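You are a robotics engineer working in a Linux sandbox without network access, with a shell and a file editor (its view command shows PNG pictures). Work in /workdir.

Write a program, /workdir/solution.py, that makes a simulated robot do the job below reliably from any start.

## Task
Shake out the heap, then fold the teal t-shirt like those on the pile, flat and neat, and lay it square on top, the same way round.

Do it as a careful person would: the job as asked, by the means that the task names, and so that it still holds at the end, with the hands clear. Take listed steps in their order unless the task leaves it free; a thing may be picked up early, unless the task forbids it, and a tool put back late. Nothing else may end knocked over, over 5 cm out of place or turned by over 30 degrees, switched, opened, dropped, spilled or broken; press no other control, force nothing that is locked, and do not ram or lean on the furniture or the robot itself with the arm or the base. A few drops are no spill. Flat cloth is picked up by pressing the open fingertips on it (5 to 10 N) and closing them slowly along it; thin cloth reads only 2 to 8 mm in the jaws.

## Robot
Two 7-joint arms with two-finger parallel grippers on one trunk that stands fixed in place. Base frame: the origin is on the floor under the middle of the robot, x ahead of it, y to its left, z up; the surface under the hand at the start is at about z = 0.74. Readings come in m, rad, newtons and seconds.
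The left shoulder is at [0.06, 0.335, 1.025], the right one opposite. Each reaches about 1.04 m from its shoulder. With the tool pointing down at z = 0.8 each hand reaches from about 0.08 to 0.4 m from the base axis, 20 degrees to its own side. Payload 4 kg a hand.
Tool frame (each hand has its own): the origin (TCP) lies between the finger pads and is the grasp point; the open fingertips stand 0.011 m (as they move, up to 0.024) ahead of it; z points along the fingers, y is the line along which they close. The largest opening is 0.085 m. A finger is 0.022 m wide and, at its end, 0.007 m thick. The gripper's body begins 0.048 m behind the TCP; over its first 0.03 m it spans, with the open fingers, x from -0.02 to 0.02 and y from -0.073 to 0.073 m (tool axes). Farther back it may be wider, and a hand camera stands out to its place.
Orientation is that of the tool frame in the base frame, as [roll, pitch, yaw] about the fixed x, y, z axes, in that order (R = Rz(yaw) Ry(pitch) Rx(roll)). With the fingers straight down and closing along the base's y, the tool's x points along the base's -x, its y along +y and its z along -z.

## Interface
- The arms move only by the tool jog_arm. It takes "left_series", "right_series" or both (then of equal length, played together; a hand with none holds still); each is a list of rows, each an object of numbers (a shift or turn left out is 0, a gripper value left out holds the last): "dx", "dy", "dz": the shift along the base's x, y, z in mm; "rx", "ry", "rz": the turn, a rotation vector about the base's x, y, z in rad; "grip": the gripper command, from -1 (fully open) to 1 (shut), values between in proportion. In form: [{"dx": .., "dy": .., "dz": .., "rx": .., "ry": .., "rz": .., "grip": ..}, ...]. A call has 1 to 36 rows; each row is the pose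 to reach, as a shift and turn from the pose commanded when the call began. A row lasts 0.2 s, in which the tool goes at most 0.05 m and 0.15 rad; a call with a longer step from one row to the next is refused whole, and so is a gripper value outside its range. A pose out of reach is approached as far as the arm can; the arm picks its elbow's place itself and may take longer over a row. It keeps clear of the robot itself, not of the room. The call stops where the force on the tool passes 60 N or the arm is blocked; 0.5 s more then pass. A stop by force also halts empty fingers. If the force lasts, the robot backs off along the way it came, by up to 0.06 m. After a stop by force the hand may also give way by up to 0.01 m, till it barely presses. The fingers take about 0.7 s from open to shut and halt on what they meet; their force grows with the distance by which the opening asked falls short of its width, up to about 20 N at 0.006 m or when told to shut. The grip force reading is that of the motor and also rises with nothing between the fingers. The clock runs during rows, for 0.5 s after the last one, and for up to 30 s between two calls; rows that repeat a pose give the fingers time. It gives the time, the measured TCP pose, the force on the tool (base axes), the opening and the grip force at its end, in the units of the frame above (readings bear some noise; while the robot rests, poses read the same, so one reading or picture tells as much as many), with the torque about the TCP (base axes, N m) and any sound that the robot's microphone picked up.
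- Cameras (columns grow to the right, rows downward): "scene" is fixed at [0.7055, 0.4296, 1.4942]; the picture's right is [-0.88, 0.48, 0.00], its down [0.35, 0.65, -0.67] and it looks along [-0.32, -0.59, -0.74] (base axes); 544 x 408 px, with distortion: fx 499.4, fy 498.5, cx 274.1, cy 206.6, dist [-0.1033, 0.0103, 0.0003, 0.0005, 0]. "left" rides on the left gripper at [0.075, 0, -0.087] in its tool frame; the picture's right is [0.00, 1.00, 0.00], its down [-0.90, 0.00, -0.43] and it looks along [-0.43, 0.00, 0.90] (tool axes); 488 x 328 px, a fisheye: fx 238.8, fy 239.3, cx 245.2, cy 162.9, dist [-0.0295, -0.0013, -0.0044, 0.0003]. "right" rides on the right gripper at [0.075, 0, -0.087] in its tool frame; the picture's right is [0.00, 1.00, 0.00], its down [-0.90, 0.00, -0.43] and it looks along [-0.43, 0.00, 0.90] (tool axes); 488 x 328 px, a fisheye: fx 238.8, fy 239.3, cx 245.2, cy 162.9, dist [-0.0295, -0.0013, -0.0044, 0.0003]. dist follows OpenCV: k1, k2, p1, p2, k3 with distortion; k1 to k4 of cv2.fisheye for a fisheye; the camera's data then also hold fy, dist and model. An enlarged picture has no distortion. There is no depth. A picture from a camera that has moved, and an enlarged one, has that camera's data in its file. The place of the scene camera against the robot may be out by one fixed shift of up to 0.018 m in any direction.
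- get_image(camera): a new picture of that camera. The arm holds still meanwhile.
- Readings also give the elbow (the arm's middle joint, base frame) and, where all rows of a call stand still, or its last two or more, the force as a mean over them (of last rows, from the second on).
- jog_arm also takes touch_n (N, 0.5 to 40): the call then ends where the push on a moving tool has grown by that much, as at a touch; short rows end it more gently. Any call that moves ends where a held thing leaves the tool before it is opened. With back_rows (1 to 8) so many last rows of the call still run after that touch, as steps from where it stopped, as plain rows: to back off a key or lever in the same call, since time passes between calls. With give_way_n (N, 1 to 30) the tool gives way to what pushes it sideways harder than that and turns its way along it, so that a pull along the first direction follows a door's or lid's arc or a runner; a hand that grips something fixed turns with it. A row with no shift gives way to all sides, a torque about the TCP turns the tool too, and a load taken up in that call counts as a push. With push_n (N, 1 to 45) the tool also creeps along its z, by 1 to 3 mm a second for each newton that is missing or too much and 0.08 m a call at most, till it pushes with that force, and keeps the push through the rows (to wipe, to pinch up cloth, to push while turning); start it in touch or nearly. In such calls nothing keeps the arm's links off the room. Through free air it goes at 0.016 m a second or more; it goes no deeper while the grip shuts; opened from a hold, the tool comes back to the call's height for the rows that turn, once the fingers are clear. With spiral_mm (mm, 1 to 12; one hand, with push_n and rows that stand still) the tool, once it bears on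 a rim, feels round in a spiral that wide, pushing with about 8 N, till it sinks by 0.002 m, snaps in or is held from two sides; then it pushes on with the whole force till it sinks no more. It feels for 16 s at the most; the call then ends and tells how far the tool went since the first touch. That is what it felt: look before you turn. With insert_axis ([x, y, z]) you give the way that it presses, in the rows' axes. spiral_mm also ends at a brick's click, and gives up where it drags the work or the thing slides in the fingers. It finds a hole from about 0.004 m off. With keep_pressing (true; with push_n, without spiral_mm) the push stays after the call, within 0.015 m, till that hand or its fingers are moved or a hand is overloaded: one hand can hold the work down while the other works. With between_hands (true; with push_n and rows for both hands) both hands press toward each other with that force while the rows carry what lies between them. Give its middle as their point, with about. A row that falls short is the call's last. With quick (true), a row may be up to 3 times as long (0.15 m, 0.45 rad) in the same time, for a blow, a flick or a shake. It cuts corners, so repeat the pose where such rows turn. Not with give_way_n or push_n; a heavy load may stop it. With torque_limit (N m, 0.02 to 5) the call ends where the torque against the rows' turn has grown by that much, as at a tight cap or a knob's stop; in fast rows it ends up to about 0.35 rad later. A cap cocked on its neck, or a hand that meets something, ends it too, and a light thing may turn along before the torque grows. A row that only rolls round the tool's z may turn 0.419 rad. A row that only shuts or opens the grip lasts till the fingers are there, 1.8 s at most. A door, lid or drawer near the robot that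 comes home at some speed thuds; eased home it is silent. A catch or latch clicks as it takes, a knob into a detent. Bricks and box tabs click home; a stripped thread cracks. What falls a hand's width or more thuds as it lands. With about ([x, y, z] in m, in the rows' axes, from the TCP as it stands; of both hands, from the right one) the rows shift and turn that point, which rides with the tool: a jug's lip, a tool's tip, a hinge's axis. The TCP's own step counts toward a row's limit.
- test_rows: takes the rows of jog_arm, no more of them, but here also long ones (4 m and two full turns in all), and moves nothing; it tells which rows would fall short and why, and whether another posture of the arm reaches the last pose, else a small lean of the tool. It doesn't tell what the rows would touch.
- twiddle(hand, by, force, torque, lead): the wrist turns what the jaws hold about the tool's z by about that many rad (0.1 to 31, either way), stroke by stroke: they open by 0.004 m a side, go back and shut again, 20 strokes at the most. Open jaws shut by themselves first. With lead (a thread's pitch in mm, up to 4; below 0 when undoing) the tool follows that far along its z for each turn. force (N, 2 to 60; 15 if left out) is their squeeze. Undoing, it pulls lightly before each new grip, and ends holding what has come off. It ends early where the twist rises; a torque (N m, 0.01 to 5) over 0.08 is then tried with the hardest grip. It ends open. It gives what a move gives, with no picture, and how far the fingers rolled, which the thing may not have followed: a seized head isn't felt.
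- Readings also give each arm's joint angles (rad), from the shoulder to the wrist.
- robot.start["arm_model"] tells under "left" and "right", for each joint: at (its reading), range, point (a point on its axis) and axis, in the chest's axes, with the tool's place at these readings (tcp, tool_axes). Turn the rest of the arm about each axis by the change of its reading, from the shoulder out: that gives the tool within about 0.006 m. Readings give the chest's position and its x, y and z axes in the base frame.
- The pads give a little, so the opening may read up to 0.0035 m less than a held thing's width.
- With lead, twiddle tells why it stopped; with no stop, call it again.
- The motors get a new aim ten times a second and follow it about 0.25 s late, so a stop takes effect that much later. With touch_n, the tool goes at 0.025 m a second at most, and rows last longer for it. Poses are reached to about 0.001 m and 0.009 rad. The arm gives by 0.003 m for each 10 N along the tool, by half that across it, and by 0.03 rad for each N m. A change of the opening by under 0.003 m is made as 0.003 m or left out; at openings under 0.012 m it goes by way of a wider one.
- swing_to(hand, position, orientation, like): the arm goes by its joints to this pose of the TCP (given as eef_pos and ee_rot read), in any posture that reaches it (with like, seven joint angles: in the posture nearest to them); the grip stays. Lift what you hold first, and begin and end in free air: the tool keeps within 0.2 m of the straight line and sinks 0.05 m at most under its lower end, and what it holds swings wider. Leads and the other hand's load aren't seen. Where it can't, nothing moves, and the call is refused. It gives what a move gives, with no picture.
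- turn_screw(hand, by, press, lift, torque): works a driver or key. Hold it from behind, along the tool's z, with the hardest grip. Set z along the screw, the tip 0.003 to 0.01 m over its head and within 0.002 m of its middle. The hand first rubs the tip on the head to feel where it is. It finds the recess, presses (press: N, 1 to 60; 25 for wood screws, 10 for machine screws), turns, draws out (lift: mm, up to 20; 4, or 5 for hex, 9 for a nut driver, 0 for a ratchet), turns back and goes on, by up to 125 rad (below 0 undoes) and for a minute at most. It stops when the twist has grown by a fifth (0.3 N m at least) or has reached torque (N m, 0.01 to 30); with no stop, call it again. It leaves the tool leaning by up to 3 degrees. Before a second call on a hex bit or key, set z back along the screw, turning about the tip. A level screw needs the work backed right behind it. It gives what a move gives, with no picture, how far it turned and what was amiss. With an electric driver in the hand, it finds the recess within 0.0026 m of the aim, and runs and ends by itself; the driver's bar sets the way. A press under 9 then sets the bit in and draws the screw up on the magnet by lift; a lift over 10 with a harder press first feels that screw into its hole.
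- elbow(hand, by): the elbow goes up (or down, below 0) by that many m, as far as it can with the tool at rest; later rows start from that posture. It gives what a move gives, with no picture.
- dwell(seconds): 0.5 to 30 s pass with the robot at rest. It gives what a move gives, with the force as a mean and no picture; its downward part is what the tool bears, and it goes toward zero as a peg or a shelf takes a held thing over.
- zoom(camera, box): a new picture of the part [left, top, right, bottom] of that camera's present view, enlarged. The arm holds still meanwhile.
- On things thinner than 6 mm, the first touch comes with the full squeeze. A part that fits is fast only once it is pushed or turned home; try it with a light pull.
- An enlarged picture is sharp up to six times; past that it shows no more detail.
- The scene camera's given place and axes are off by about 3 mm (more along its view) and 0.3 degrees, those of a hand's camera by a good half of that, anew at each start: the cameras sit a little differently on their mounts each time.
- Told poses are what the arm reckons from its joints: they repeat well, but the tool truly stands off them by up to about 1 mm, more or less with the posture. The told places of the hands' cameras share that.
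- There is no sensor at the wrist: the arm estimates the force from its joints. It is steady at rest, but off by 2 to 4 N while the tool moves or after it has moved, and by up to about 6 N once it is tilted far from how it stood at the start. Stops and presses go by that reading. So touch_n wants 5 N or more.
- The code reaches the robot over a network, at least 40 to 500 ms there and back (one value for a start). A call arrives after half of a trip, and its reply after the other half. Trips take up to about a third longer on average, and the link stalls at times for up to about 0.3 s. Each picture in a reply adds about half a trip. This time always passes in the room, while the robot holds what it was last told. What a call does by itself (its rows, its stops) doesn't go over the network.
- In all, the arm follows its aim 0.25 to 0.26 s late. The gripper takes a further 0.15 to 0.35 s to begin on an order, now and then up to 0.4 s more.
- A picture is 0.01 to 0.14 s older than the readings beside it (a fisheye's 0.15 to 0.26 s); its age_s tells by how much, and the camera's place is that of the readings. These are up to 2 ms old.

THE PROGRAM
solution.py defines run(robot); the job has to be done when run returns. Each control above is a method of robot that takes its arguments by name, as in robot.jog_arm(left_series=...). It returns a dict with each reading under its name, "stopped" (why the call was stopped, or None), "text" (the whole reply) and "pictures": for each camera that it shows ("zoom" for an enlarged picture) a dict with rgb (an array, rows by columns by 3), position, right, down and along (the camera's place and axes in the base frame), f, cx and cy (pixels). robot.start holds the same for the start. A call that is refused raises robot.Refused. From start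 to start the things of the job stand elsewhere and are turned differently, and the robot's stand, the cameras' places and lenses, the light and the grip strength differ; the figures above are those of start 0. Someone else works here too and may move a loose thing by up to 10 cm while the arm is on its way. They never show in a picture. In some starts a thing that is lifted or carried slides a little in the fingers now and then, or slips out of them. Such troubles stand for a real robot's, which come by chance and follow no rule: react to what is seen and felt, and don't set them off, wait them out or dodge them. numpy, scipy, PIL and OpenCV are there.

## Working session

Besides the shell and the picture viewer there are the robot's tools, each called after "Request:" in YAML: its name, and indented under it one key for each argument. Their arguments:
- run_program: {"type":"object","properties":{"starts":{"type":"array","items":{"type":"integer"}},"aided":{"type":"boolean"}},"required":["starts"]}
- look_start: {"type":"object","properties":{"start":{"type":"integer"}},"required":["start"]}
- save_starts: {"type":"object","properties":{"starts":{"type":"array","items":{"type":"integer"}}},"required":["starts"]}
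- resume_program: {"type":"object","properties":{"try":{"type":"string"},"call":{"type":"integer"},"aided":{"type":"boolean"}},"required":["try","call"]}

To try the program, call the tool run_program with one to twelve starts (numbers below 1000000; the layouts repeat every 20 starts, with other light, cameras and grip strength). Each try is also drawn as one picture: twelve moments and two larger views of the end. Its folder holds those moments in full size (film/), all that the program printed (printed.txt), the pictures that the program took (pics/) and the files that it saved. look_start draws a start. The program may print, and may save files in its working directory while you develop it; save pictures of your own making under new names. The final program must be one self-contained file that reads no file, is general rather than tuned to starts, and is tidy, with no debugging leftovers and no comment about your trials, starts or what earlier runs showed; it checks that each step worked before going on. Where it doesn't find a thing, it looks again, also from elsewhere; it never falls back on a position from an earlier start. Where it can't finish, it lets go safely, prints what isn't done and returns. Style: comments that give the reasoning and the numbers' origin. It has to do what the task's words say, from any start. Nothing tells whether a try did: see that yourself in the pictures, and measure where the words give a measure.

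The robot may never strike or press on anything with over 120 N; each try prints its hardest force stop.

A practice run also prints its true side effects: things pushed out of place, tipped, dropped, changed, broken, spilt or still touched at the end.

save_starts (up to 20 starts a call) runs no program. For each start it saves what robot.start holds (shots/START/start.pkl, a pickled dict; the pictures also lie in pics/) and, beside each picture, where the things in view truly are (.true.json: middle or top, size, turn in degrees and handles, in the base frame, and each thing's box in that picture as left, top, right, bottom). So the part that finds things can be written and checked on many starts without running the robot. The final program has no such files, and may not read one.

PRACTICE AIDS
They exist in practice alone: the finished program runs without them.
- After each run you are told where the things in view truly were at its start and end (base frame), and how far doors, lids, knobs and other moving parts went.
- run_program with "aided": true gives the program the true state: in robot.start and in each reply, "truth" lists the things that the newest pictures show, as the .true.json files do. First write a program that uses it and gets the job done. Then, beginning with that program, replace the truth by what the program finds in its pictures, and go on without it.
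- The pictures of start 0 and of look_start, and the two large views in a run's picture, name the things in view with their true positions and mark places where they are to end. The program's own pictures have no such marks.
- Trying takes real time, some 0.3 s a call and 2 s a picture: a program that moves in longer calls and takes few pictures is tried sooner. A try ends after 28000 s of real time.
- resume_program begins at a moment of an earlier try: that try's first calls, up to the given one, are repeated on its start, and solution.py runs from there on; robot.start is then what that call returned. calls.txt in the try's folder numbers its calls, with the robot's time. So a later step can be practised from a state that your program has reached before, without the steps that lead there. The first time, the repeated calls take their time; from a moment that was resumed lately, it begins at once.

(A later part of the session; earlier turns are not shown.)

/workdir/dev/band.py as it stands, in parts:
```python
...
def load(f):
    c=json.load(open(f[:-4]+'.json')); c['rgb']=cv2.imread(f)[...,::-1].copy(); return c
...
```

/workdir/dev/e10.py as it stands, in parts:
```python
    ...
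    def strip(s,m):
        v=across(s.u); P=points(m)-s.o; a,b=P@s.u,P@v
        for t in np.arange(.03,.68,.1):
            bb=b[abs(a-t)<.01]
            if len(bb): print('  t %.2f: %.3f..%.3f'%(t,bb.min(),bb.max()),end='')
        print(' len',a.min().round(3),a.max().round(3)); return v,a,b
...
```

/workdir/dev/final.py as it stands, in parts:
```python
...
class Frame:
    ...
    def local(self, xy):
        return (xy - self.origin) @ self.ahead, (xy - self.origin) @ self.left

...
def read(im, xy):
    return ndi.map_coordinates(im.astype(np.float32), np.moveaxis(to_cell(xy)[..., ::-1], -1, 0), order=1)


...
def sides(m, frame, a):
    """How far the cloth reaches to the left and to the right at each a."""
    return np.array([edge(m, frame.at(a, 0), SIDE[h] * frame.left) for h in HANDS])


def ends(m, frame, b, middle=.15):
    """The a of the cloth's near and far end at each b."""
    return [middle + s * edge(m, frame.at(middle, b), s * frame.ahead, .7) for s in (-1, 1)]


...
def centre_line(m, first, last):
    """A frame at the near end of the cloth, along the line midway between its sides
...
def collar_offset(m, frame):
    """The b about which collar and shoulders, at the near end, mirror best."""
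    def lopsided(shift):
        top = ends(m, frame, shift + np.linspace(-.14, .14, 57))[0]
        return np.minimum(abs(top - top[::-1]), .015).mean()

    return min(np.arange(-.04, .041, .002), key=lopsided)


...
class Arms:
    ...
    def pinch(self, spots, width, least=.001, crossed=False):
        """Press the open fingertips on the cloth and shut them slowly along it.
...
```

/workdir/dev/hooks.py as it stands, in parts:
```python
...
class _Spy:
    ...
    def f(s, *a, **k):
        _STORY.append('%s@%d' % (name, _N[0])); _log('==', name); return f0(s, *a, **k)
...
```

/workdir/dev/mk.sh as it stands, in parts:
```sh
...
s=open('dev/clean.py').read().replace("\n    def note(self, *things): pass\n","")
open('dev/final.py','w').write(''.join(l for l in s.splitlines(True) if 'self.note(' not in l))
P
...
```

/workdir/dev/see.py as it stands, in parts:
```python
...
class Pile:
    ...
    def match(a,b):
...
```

View /workdir/pics/t.png

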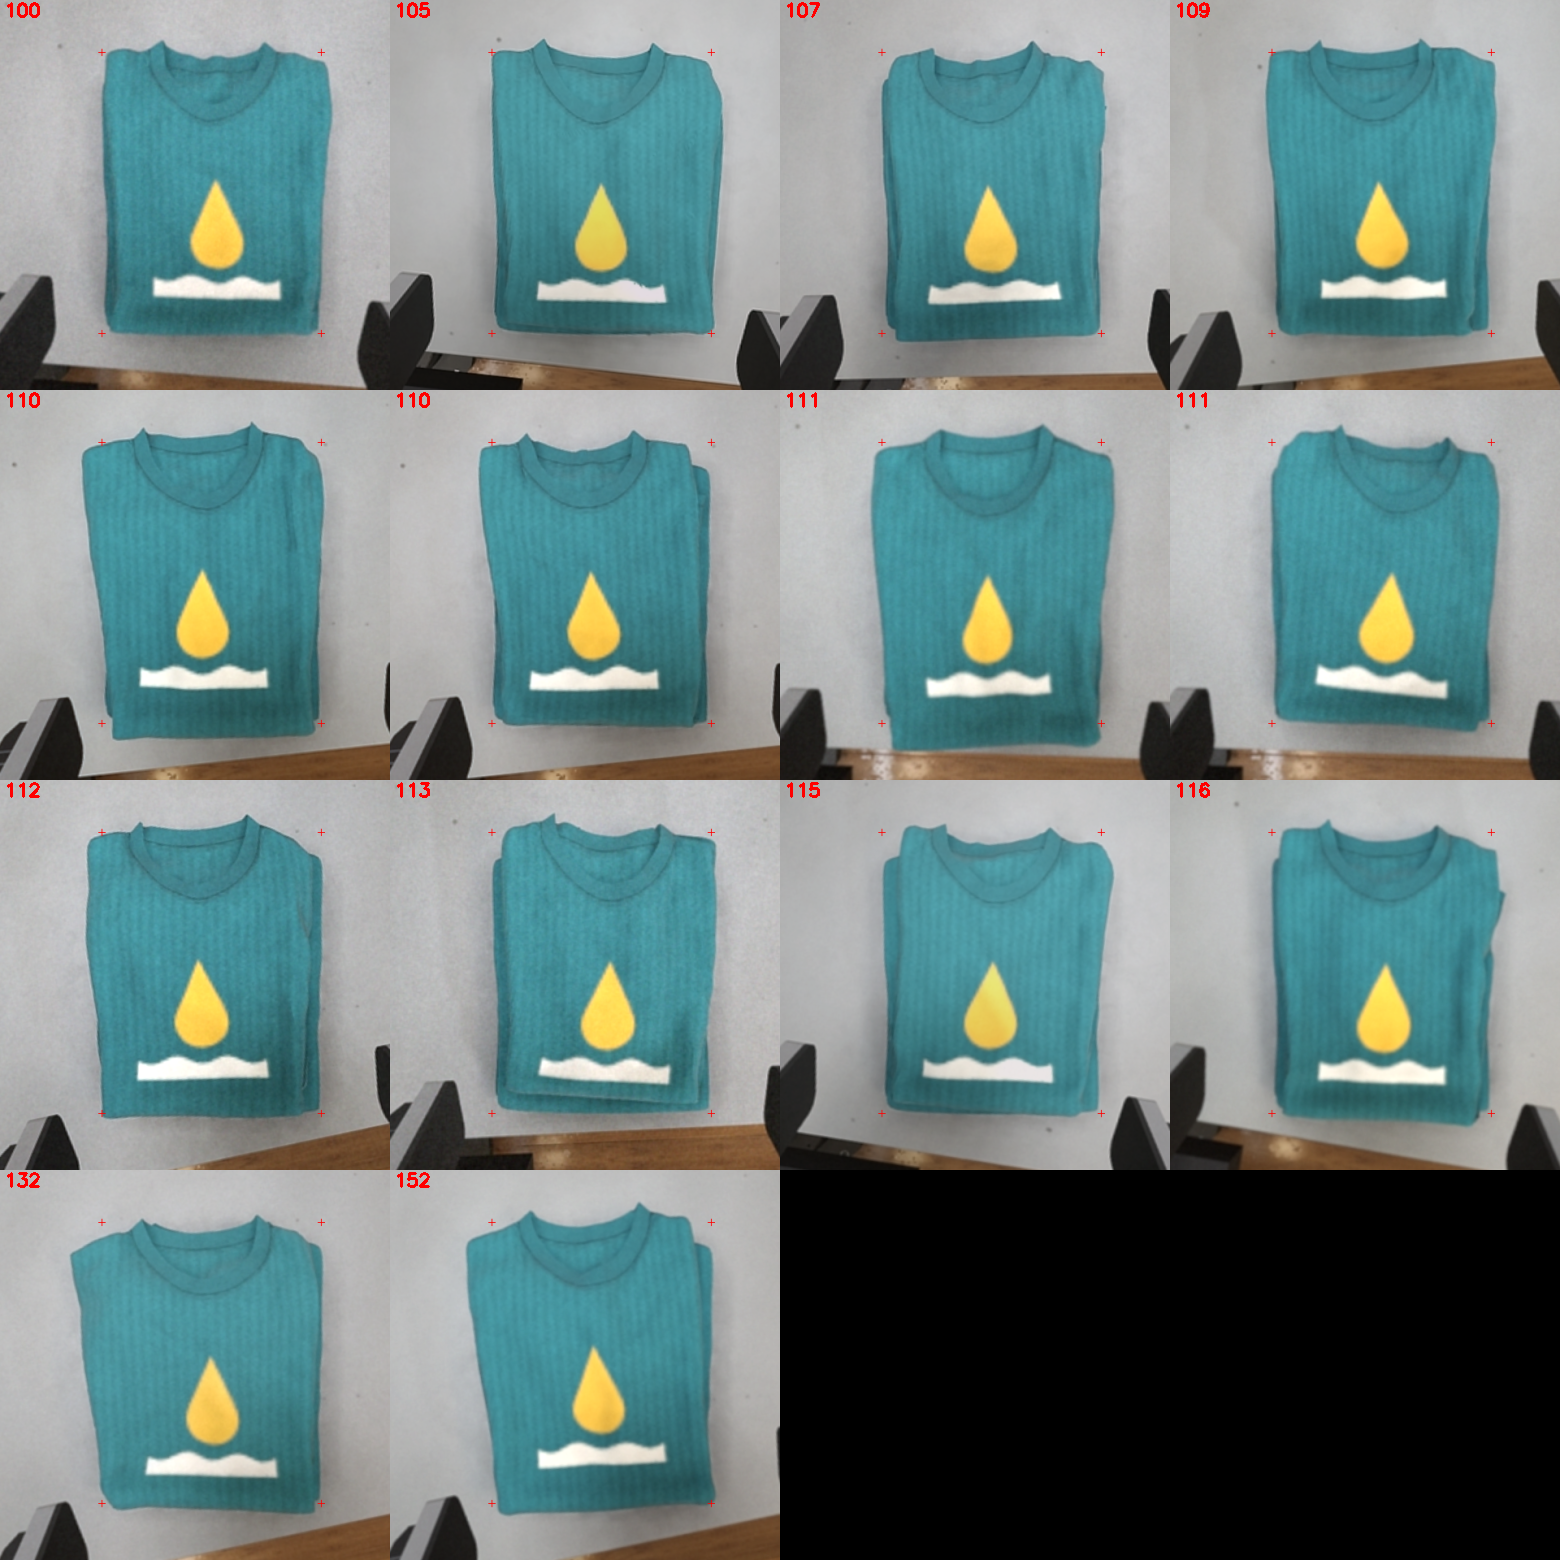

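```bash
cd /workdir && sed -n 6,26p runs/027_start132/log.txt | cut -c1-250; sed -n 9,16p runs/027_start132/calls.txt; echo; grep -n -B9 -A5 "== put_down" runs/027_start132/log.txt | sed -n 17,32p | cut -c1-220;  echo; grep -B7 -A1 "== put_down" runs/027_start152/log.txt | tail -n 30 | cut -c1-260
```

```text
   TRUE [[574,-175],[546,-160],[591,-64],[571,-97],[465,-153]] 0.11
== shake_out
8 swing swing<pinch t=35/37 l[340,140,1370] w85.3 F-1 q-0.4,-0.9 r[555,-50,922] w85.3 F1 q0.1,0.6 
9 jog_a pinch<_pinch t=39/80 l[340,140,1370] w85.3 F-0 q-0.4,-0.9 r[556,-50,769] w3.7 F3 q0.2,0.5 
10 jog_a draw_out<shake_out t=48/284 l[339,140,1370] w85.3 F0 q-0.4,-0.9 r[325,-243,951] w3.1 F-0 q-0.3,0.1 
   TRUE [[742,-116],[552,-117],[334,-261],[561,49],[432,-210]] 0.24
12 swing swing<pinch t=52/369 l[733,-110,922] w85.3 F-0 q0.5,-0.8 r[326,-242,952] w3.1 F0 q-0.3,0.1 
== put_down
14 jog_a put_down<f t=69/893 l[735,-110,766] w85.3 F-1 q0.5,-0.9 r[326,-242,952] w3.1 F0 q-0.3,0.1 
15 jog_a put_down<f t=70/915 l[735,-109,766] w85.3 F-1 q0.5,-0.9 r[325,-242,902] w3.1 F1 q-0.2,-0.1 
16 jog_a put_down<f t=72/940 l[734,-109,765] w40.1 F-1 q0.5,-1.0 r[325,-242,902] w40.5 F1 q-0.2,-0.1 
17 jog_a clear<put_down t=74/944 l[734,-110,899] w85.3 F-1 q0.5,-0.9 r[326,-242,902] w84.7 F0 q-0.2,-0.1 
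18 jog_a clear<look t=75/946 l[734,-110,899] w85.3 F-1 q0.5,-0.9 r[326,-242,902] w84.7 F0 q-0.2,-0.1 
19 swing swing<look t=78/950 l[339,140,1370] w85.3 F0 q-0.4,-0.9 r[326,-242,902] w84.7 F0 q-0.2,-0.1 
20 swing swing<look t=84/955 l[339,140,1370] w85.3 F0 q-0.4,-0.9 r[339,-180,1371] w84.7 F1 q-0.7,-0.9 
   TRUE [[746,-109],[552,-117],[347,-285],[561,49],[432,-210]] 0.26
== shake_out
23 swing swing<pinch t=88/962 l[339,140,1370] w85.3 F-0 q-0.4,-0.9 r[270,-284,923] w84.7 F1 q-0.8,-0.4 
24 jog_a pinch<_pinch t=98/1123 l[339,140,1370] w85.3 F-0 q-0.4,-0.9 r[271,-282,772] w4.1 F12 q-0.3,-0.8 
25 jog_a draw_out<shake_out t=108/1242 l[339,140,1370] w85.3 F-1 q-0.4,-0.9 r[326,-243,949] w3.1 F0 q-1.2,-0.6 
   TRUE [[678,-95],[541,-134],[345,-290],[534,-71],[414,-190]] 0.18
9 39.3 s jog_arm
10 48.2 s jog_arm
11 48.3 s get_image
12 52.0 s swing_to
13 69.0 s jog_arm
14 70.0 s jog_arm
15 71.8 s jog_arm
16 74.0 s jog_arm

82-78 swing swing<look t=325/3535 l[340,140,1371] w85.3 F-0 q-0.4,-0.9 r[340,-181,1371] w85.3 F0 q-0.7,-0.9 
83-   TRUE [[680,190],[270,116],[243,-385],[847,-334],[482,-453]] 0.88
84-== hang_by
85-81 swing swing<pinch t=332/3545 l[834,-303,909] w85.3 F-2 q0.7,-2.1 r[340,-180,1371] w85.3 F0 q-0.7,-0.9 
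86-82 swing swing<pinch t=336/3549 l[834,-303,909] w85.3 F-2 q0.7,-2.1 r[237,-372,923] w85.3 F-0 q-1.2,-0.4 
87-83 jog_a pinch<_pinch t=338/3560 l[833,-302,771] w40.1 F-1 q0.8,-1.6 r[239,-371,768] w41.1 F12 q-0.7,-0.8 ['left hand out of reach, approached as far as the arm can: row 5 (row 5: joint 4 at its end (1 is at the shoul
88-84 jog_a pinch<_pinch t=341/3587 l[833,-301,771] w25.2 F-1 q0.8,-1.6 r[240,-370,769] w24.8 F14 q-0.7,-0.8 
89-85 jog_a pinch<_pinch t=352/3716 l[816,-302,767] w0.0 F7 q0.7,-1.9 r[253,-359,768] w8.2 F18 q-0.7,-0.9 
90-86 jog_a pinch<_pinch t=354/3753 l[817,-301,768] w24.8 F8 q0.7,-1.9 r[253,-359,768] w8.2 F18 q-0.7,-0.9 
91:== put_down
92-87 jog_a put_down<f t=357/3794 l[817,-301,769] w40.1 F9 q0.7,-1.9 r[251,-358,765] w40.8 F6 q-0.7,-0.8 
93-88 jog_a clear<put_down t=360/3806 l[814,-300,868] w85.3 F-2 q0.7,-2.2 r[251,-358,899] w84.7 F0 q-1.0,-0.5 
94-89 jog_a clear<look t=361/3806 l[814,-302,883] w85.3 F-1 q0.7,-2.2 r[251,-358,901] w84.7 F0 q-1.0,-0.5 
95-90 swing swing<look t=368/3813 l[340,140,1370] w85.3 F-1 q-0.4,-0.9 r[251,-358,901] w84.7 F0 q-1.0,-0.5 
96-91 swing swing<look t=372/3817 l[340,140,1370] w85.3 F-1 q-0.4,-0.9 r[340,-180,1370] w84.7 F-0 q-0.8,-0.9 
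--

--
158 swing swing<look t=622/4811 l[340,140,1370] w85.1 F-2 q-0.4,-0.9 r[340,-180,1371] w85.1 F-2 q-0.7,-0.9 
   TRUE [[550,25],[576,-168],[594,-69],[488,-30],[527,-2]] 0.14
== shake_out
161 swing swing<pinch t=626/4818 l[340,140,1370] w85.1 F-2 q-0.4,-0.9 r[415,-148,922] w85.1 F0 q-0.2,0.1 
162 jog_a pinch<_pinch t=631/4873 l[339,140,1370] w85.1 F-3 q-0.4,-0.9 r[417,-147,774] w8.1 F16 q-0.0,-0.1 
163 jog_a draw_out<shake_out t=640/4975 l[339,140,1370] w85.1 F-0 q-0.4,-0.9 r[323,-242,946] w6.3 F1 q-0.7,0.2 
   TRUE [[387,-152],[472,-180],[548,-178],[362,-158],[454,-131]] 0.13
== put_down
165 jog_a put_down<f t=642/4990 l[339,140,1370] w85.1 F0 q-0.4,-0.9 r[324,-242,947] w6.3 F0 q-0.7,0.2 
--
218 swing swing<pinch t=831/6090 l[798,52,922] w85.1 F-1 q0.1,0.6 r[340,-180,1370] w85.1 F-1 q-0.7,-0.9 
219 swing swing<pinch t=835/6094 l[798,52,922] w85.1 F-1 q0.1,0.6 r[342,2,922] w85.1 F0 q0.2,0.3 
220 jog_a pinch<_pinch t=844/6148 l[798,51,768] w2.2 F1 q0.1,0.6 r[342,2,769] w3.7 F1 q0.4,0.1 
221 jog_a hang<lay_from_hem t=850/6186 l[780,99,1454] w2.2 F-3 q0.1,-0.1 r[778,-359,1455] w3.7 F-1 q-3.0,1.0 
222 jog_a stretch<_stretch t=852/6195 l[778,119,1455] w3.3 F-4 q-0.0,-0.0 r[778,-377,1455] w4.1 F-2 q-3.0,1.0 ["stopped in row 7 (left hand): the force on the tool changed by as much as was asked; the commanded pose now lies on the row's line, as far along as 
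  span 0.480
223 jog_a lay_away<lay_from_hem t=858/6221 l[569,120,1450] w3.0 F-2 q-1.1,1.0 r[602,-380,1450] w3.7 F1 q-3.1,1.1 ['right hand out of reach, approached as far as the arm can: row 8 (row 8: joint 1, 6 at its end (1 is at the shoulder); short by 0.035 m and 0.07 
== put_down
224 jog_a put_down<f t=861/6233 l[570,123,1450] w2.2 F-2 q-1.1,1.0 r[603,-381,1449] w84.7 F2 q-3.0,1.1 
--
305 jog_a pinch<_pinch t=1177/7606 l[850,86,769] w3.0 F-1 q0.2,-0.5 r[821,-372,770] w3.3 F2 q-0.2,-0.2 
306 jog_a pinch<_pinch t=1179/7616 l[850,86,768] w24.8 F-1 q0.2,-0.6 r[821,-372,770] w3.3 F2 q-0.2,-0.2 
307 jog_a pinch<_pinch t=1188/7665 l[850,85,767] w3.7 F0 q0.2,-0.6 r[821,-372,770] w3.3 F2 q-0.2,-0.2 
308 jog_a hang<lay_from_hem t=1191/7687 l[780,98,1454] w3.3 F-2 q-0.1,-0.3 r[780,-356,1454] w3.3 F-0 q-0.8,0.3 
309 jog_a stretch<_stretch t=1193/7703 l[778,126,1454] w4.4 F-4 q-0.2,-0.3 r[779,-384,1454] w3.3 F0 q-0.8,0.4 ["stopped in row 9 (left hand): the force on the tool changed by as much as was asked; the commanded pose now lies on the row's line, as far along as 
  span 0.495
310 jog_a lay_away<lay_from_hem t=1197/7735 l[360,136,1445] w0.0 F-2 q-1.5,0.1 r[359,-398,1446] w3.0 F2 q-1.8,0.7 ['stopped in row 13 (left hand): the held thing left the tool; the commanded pose is now the measured one']
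== put_down
311 jog_a put_down<f t=1198/7746 l[361,136,1445] w69.2 F-1 q-1.5,0.2 r[359,-398,1445] w3.0 F2 q-1.8,0.7 
```

```bash
cd /workdir && for s in 116 100; do grep -B7 -A1 "== put_down" runs/027_start$s/log.txt | cut -c1-260; done; python3 - <<'E'
import glob,re,json
exec(open('dev/final.py').read())
for d in sorted(glob.glob('runs/02[57]_*')):
    log=open(d+'/log.txt').read()
    ov=[int(x) for x in re.findall(r'fold_over@(\d+)',log)]
    pk=[l.split() for l in log.split('\n') if l.strip().startswith('start ')]
    for n,p in zip(ov,pk):
        m=np.load(d+'/mask%03d.npz'%n)['m']; f=centre_line(m,.04,.6)
        w=sides(m,f,.1); b=[1,-1]*np.clip(w-.025,.09,.115)
        top=ends(m,f,b)[0]; hem=np.median(ends(m,f,np.linspace(-.1,.1,9))[1]); neck=ends(m,f,np.linspace(-.03,.03,5))[0].mean()
        t=json.load(open(d+'/truth%03d.json'%n)) if glob.glob(d+'/truth%03d.json'%n) else None
        k=re.search(r'== fold_over\n(?:.*\n)*?(\d+) jog_a pinch.*?w([\d.]+).*?w([\d.]+)',log[log.index('\n%d '%(n-2)):])
        print(d[5:].ljust(13),'to_drop',int(p[1])-218,'hem %.0f neck %.0f'%(hem*1e3,neck*1e3),'shoulders',(top*1e3).round(),'true neck',None if not t else np.round(f.local(np.array(t['neck'][:2]))[0]*1e3),k.groups()[1:] if k else '')
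E
```

```text
26 swing swing<look t=114/1114 l[340,139,1370] w85.3 F-0 q-0.4,-0.9 r[340,-180,1370] w85.3 F1 q-0.7,-0.9 
   TRUE [[276,-388],[605,-221],[218,117],[238,-391],[413,-138]] 0.38
== hang_by
29 swing swing<pinch t=119/1122 l[587,-219,922] w85.3 F-2 q0.8,-1.0 r[340,-180,1370] w85.3 F2 q-0.7,-0.9 
30 swing swing<pinch t=123/1125 l[587,-218,922] w85.3 F-2 q0.8,-1.0 r[239,-434,923] w85.3 F1 q-1.5,-0.4 
31 jog_a pinch<_pinch t=128/1174 l[589,-218,769] w2.4 F-1 q0.7,-1.0 r[240,-434,769] w1.1 F6 q-1.1,-0.8 
32 jog_a hang<hang_by t=132/1222 l[779,77,1455] w2.4 F-5 q-0.0,-0.4 r[779,-338,1454] w0.0 F-0 q-0.8,0.1 
== put_down
33 jog_a put_down<f t=134/1244 l[779,77,1455] w2.4 F-4 q-0.1,-0.4 r[779,-338,1454] w85.3 F-0 q-0.8,0.1 
   TRUE [[871,75],[387,63],[420,-201],[852,-172],[633,-216]] 0.43
== lay_from_hem
68 swing swing<pinch t=283/2452 l[859,61,921] w85.3 F1 q0.1,0.4 r[340,-180,1371] w85.3 F-1 q-0.7,-0.9 
69 swing swing<pinch t=288/2458 l[859,61,921] w85.3 F1 q0.1,0.4 r[404,46,921] w85.3 F-0 q0.4,0.3 
70 jog_a pinch<_pinch t=296/2543 l[860,58,768] w2.0 F3 q0.1,0.5 r[405,46,768] w3.2 F1 q0.4,0.2 
71 jog_a hang<lay_from_hem t=300/2599 l[779,100,1454] w2.0 F1 q0.0,-0.1 r[779,-359,1454] w3.2 F-2 q-0.7,0.5 
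72 jog_a stretch<_stretch t=302/2625 l[779,128,1455] w0.5 F3 q-0.1,-0.0 r[778,-387,1455] w3.2 F-3 q-0.8,0.6 ["stopped in row 8 (right hand): the force on the tool changed by as much as was asked; the commanded pose now lies on the row's line, as far along as t
== put_down
73 jog_a put_down<f t=304/2642 l[780,127,1455] w84.8 F3 q-0.0,-0.1 r[778,-386,1454] w3.2 F-2 q-0.8,0.6 
025_start102  to_drop 111 hem 681 neck 20 shoulders [16. 14.] true neck 19.0 ('5.3', '4.0')
025_start104  to_drop 116 hem 679 neck 12 shoulders [30. 14.] true neck 5.0 ('3.2', '4.0')
025_start81   to_drop 113 hem 685 neck 16 shoulders [16. 10.] true neck 12.0 ('6.1', '6.4')
025_start82   to_drop 107 hem 688 neck 18 shoulders [18. 10.] true neck 13.0 ('3.6', '4.8')
025_start83   to_drop 110 hem 678 neck 13 shoulders [11. 10.] true neck 8.0 ('4.0', '5.3')
025_start84   to_drop 102 hem 686 neck 24 shoulders [25. 24.] true neck 25.0 ('3.5', '6.1')
025_start86   to_drop 112 hem 676 neck 15 shoulders [15. 15.] true neck 13.0 ('4.0', '3.6')
025_start90   to_drop 120 hem 682 neck 16 shoulders [ 9. 15.] true neck 14.0 ('4.8', '3.6')
025_start94   to_drop 114 hem 684 neck 13 shoulders [11. 14.] true neck 10.0 ('5.0', '5.9')
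025_start97   to_drop 126 hem 683 neck 18 shoulders [17. 10.] true neck 15.0 ('3.6', '5.2')
025_start98   to_drop 110 hem 681 neck 9 shoulders [22. 21.] true neck 11.0 ('3.6', '7.2')
025_start99   to_drop 112 hem 665 neck 6 shoulders [14. 20.] true neck 4.0 ('5.3', '3.6')
027_start100  to_drop 117 hem 675 neck 19 shoulders [18. 11.] true neck 14.0 ('4.7', '3.5')
027_start105  to_drop 107 hem 677 neck 22 shoulders [24. 16.] true neck 22.0 ('4.3', '4.0')
027_start107  to_drop 117 hem 684 neck 14 shoulders [17. 15.] true neck 11.0 ('4.0', '3.6')
027_start109  to_drop 119 hem 682 neck 15 shoulders [23. 14.] true neck 13.0 ('5.1', '4.7')
027_start110  to_drop 127 hem 679 neck 10 shoulders [10. 16.] true neck 7.0 ('4.9', '3.5')
027_start110  to_drop 117 hem 676 neck 21 shoulders [13. 17.] true neck 20.0 ('4.6', '3.8')
027_start111  to_drop 136 hem 676 neck 1 shoulders [15. 12.] true neck -2.0 ('3.9', '6.6')
027_start111  to_drop 116 hem 688 neck 14 shoulders [12. 18.] true neck 14.0 ('4.3', '4.7')
027_start112  to_drop 108 hem 674 neck 8 shoulders [ 8. 22.] true neck 6.0 ('7.4', '5.1')
027_start113  to_drop 94 hem 678 neck 17 shoulders [ 6. 14.] true neck 16.0 ('4.3', '3.2')
027_start115  to_drop 109 hem 678 neck 24 shoulders [20. 16.] true neck 28.0 ('4.0', '5.1')
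027_start116  to_drop 123 hem 682 neck 15 shoulders [12. 13.] true neck 12.0 ('4.9', '3.5')
027_start132  to_drop 114 hem 685 neck 18 shoulders [19. 11.] true neck 13.0 ('4.8', '5.4')
027_start152  to_drop 119 hem 688 neck 18 shoulders [16. 11.] true neck 15.0 ('3.7', '5.2')
```

```bash
cd /workdir && python3 - <<'E'
import glob,re
rows=[]
for d in sorted(glob.glob('runs/02[357]_*')):
    L=[l for l in open(d+'/log.txt') if re.match(r'\d+ jog_a|== ',l)]
    for i,l in enumerate(L):
        if ' hang<' in l:
            q=[float(x) for x in re.findall(r' q(-?[\d.]+),',l)]
            p=L[i-1]; pos=re.findall(r'[lr](\[[-\d,]+\])',p); q0=re.findall(r' q(-?[\d.]+),',p)
            turn=any('turn_over' in x for x in L[max(0,i-8):i])
            rows.append((min(q),max(q),d[5:],turn,pos,q0,q))
print(len(rows))
for r in sorted(rows)[:14]: print(r[2:])
print()
for r in rows:
    if r[3]: print(r[2:])
E
grep -h "joint . at its end\|joint 1, " runs/02[357]*/log.txt | cut -c1-60 | sort | uniq -c | sort -rn | head; grep -h -c "out of reach" runs/027*/log.txt
```

```text
229
('027_start152', True, ['[798,51,768]', '[342,2,769]'], ['0.1', '0.4'], [0.1, -3.0])
('023_start68', False, ['[309,186,768]', '[731,-185,768]'], ['-0.1', '0.1'], [-0.5, -0.8])
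('023_start75', False, ['[264,171,769]', '[635,-280,768]'], ['0.1', '-0.2'], [-0.5, -0.8])
('025_start83', False, ['[271,162,770]', '[675,-278,768]'], ['0.0', '-0.2'], [-0.5, -0.8])
('023_start60', False, ['[254,129,770]', '[737,-245,768]'], ['0.2', '-0.0'], [-0.4, -0.8])
('023_start64', False, ['[708,43,768]', '[269,-364,771]'], ['0.3', '-0.7'], [-0.4, -0.8])
('023_start67', False, ['[234,181,770]', '[639,-157,768]'], ['0.1', '0.0'], [-0.4, -0.8])
('023_start67', False, ['[264,162,770]', '[240,-328,769]'], ['0.1', '-0.5'], [-0.4, -0.8])
('023_start68', False, ['[297,83,952]', '[789,-68,769]'], ['-0.2', '0.3'], [-0.4, -0.8])
('023_start70', False, ['[279,143,771]', '[710,-235,768]'], ['0.1', '-0.1'], [-0.4, -0.8])
('023_start71', False, ['[270,114,767]', '[859,-60,769]'], ['0.2', '0.3'], [-0.4, -0.8])
('023_start72', False, ['[271,155,768]', '[659,-300,768]'], ['0.1', '-0.2'], [-0.4, -0.8])
('023_start74', False, ['[271,155,770]', '[693,-231,768]'], ['0.1', '-0.1'], [-0.4, -0.8])
('023_start75', False, ['[298,83,953]', '[774,-97,769]'], ['-0.2', '0.2'], [-0.4, -0.8])

('023_start60', True, ['[835,50,767]', '[402,38,768]'], ['0.1', '0.4'], [0.1, -0.7])
('023_start67', True, ['[831,25,768]', '[375,36,768]'], ['0.2', '0.4'], [-0.1, -0.7])
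('023_start68', True, ['[787,33,768]', '[344,29,767]'], ['0.2', '0.4'], [-0.1, -0.7])
('023_start71', True, ['[852,50,768]', '[416,40,768]'], ['0.1', '0.4'], [0.1, -0.7])
('023_start72', True, ['[854,48,767]', '[416,38,769]'], ['0.1', '0.4'], [0.1, -0.7])
('023_start75', True, ['[840,32,769]', '[397,76,768]'], ['0.1', '0.5'], [-0.1, -0.6])
('025_start104', True, ['[856,60,769]', '[403,48,768]'], ['0.1', '0.4'], [-0.0, -0.7])
('025_start81', True, ['[799,62,769]', '[368,25,768]'], ['0.1', '0.4'], [0.1, -0.7])
('025_start83', True, ['[858,58,768]', '[404,58,768]'], ['0.1', '0.5'], [-0.1, -0.6])
('025_start86', True, ['[865,52,768]', '[418,58,768]'], ['0.1', '0.4'], [0.0, -0.7])
('025_start98', True, ['[842,31,768]', '[392,-3,768]'], ['0.1', '0.3'], [0.1, -0.7])
('025_start99', True, ['[857,41,769]', '[406,32,769]'], ['0.1', '0.4'], [0.0, -0.7])
('027_start100', True, ['[860,58,768]', '[405,46,768]'], ['0.1', '0.4'], [0.0, -0.7])
('027_start105', True, ['[862,59,768]', '[418,60,768]'], ['0.1', '0.4'], [-0.0, -0.6])
('027_start107', True, ['[833,75,770]', '[400,72,769]'], ['0.1', '0.5'], [-0.1, -0.6])
('027_start109', True, ['[834,67,768]', '[398,60,768]'], ['0.1', '0.5'], [-0.0, -0.7])
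('027_start111', True, ['[874,46,768]', '[420,59,769]'], ['0.1', '0.4'], [0.0, -0.7])
('027_start112', True, ['[678,147,768]', '[344,50,768]'], ['0.0', '0.5'], [0.2, -0.6])
('027_start113', True, ['[869,52,767]', '[420,63,768]'], ['0.1', '0.5'], [0.0, -0.7])
('027_start115', True, ['[589,160,768]', '[326,2,768]'], ['-0.0', '0.4'], [0.1, -0.4])
('027_start116', True, ['[858,57,768]', '[414,80,769]'], ['0.1', '0.5'], [0.1, -0.7])
('027_start132', True, ['[887,-4,768]', '[429,17,769]'], ['0.2', '0.4'], [0.0, -0.7])
('027_start152', True, ['[853,56,768]', '[404,46,768]'], ['0.1', '0.4'], [0.1, -0.7])
('027_start152', True, ['[798,51,768]', '[342,2,769]'], ['0.1', '0.4'], [0.1, -3.0])
('027_start152', True, ['[843,45,768]', '[405,36,768]'], ['0.1', '0.4'], [0.1, -0.7])
      1 83 jog_a pinch<_pinch t=338/3560 l[833,-302,771] w40.1 F-1 q
      1 223 jog_a lay_away<lay_from_hem t=858/6221 l[569,120,1450] w
0
0
0
0
0
0
0
0
0
0
1
1
```

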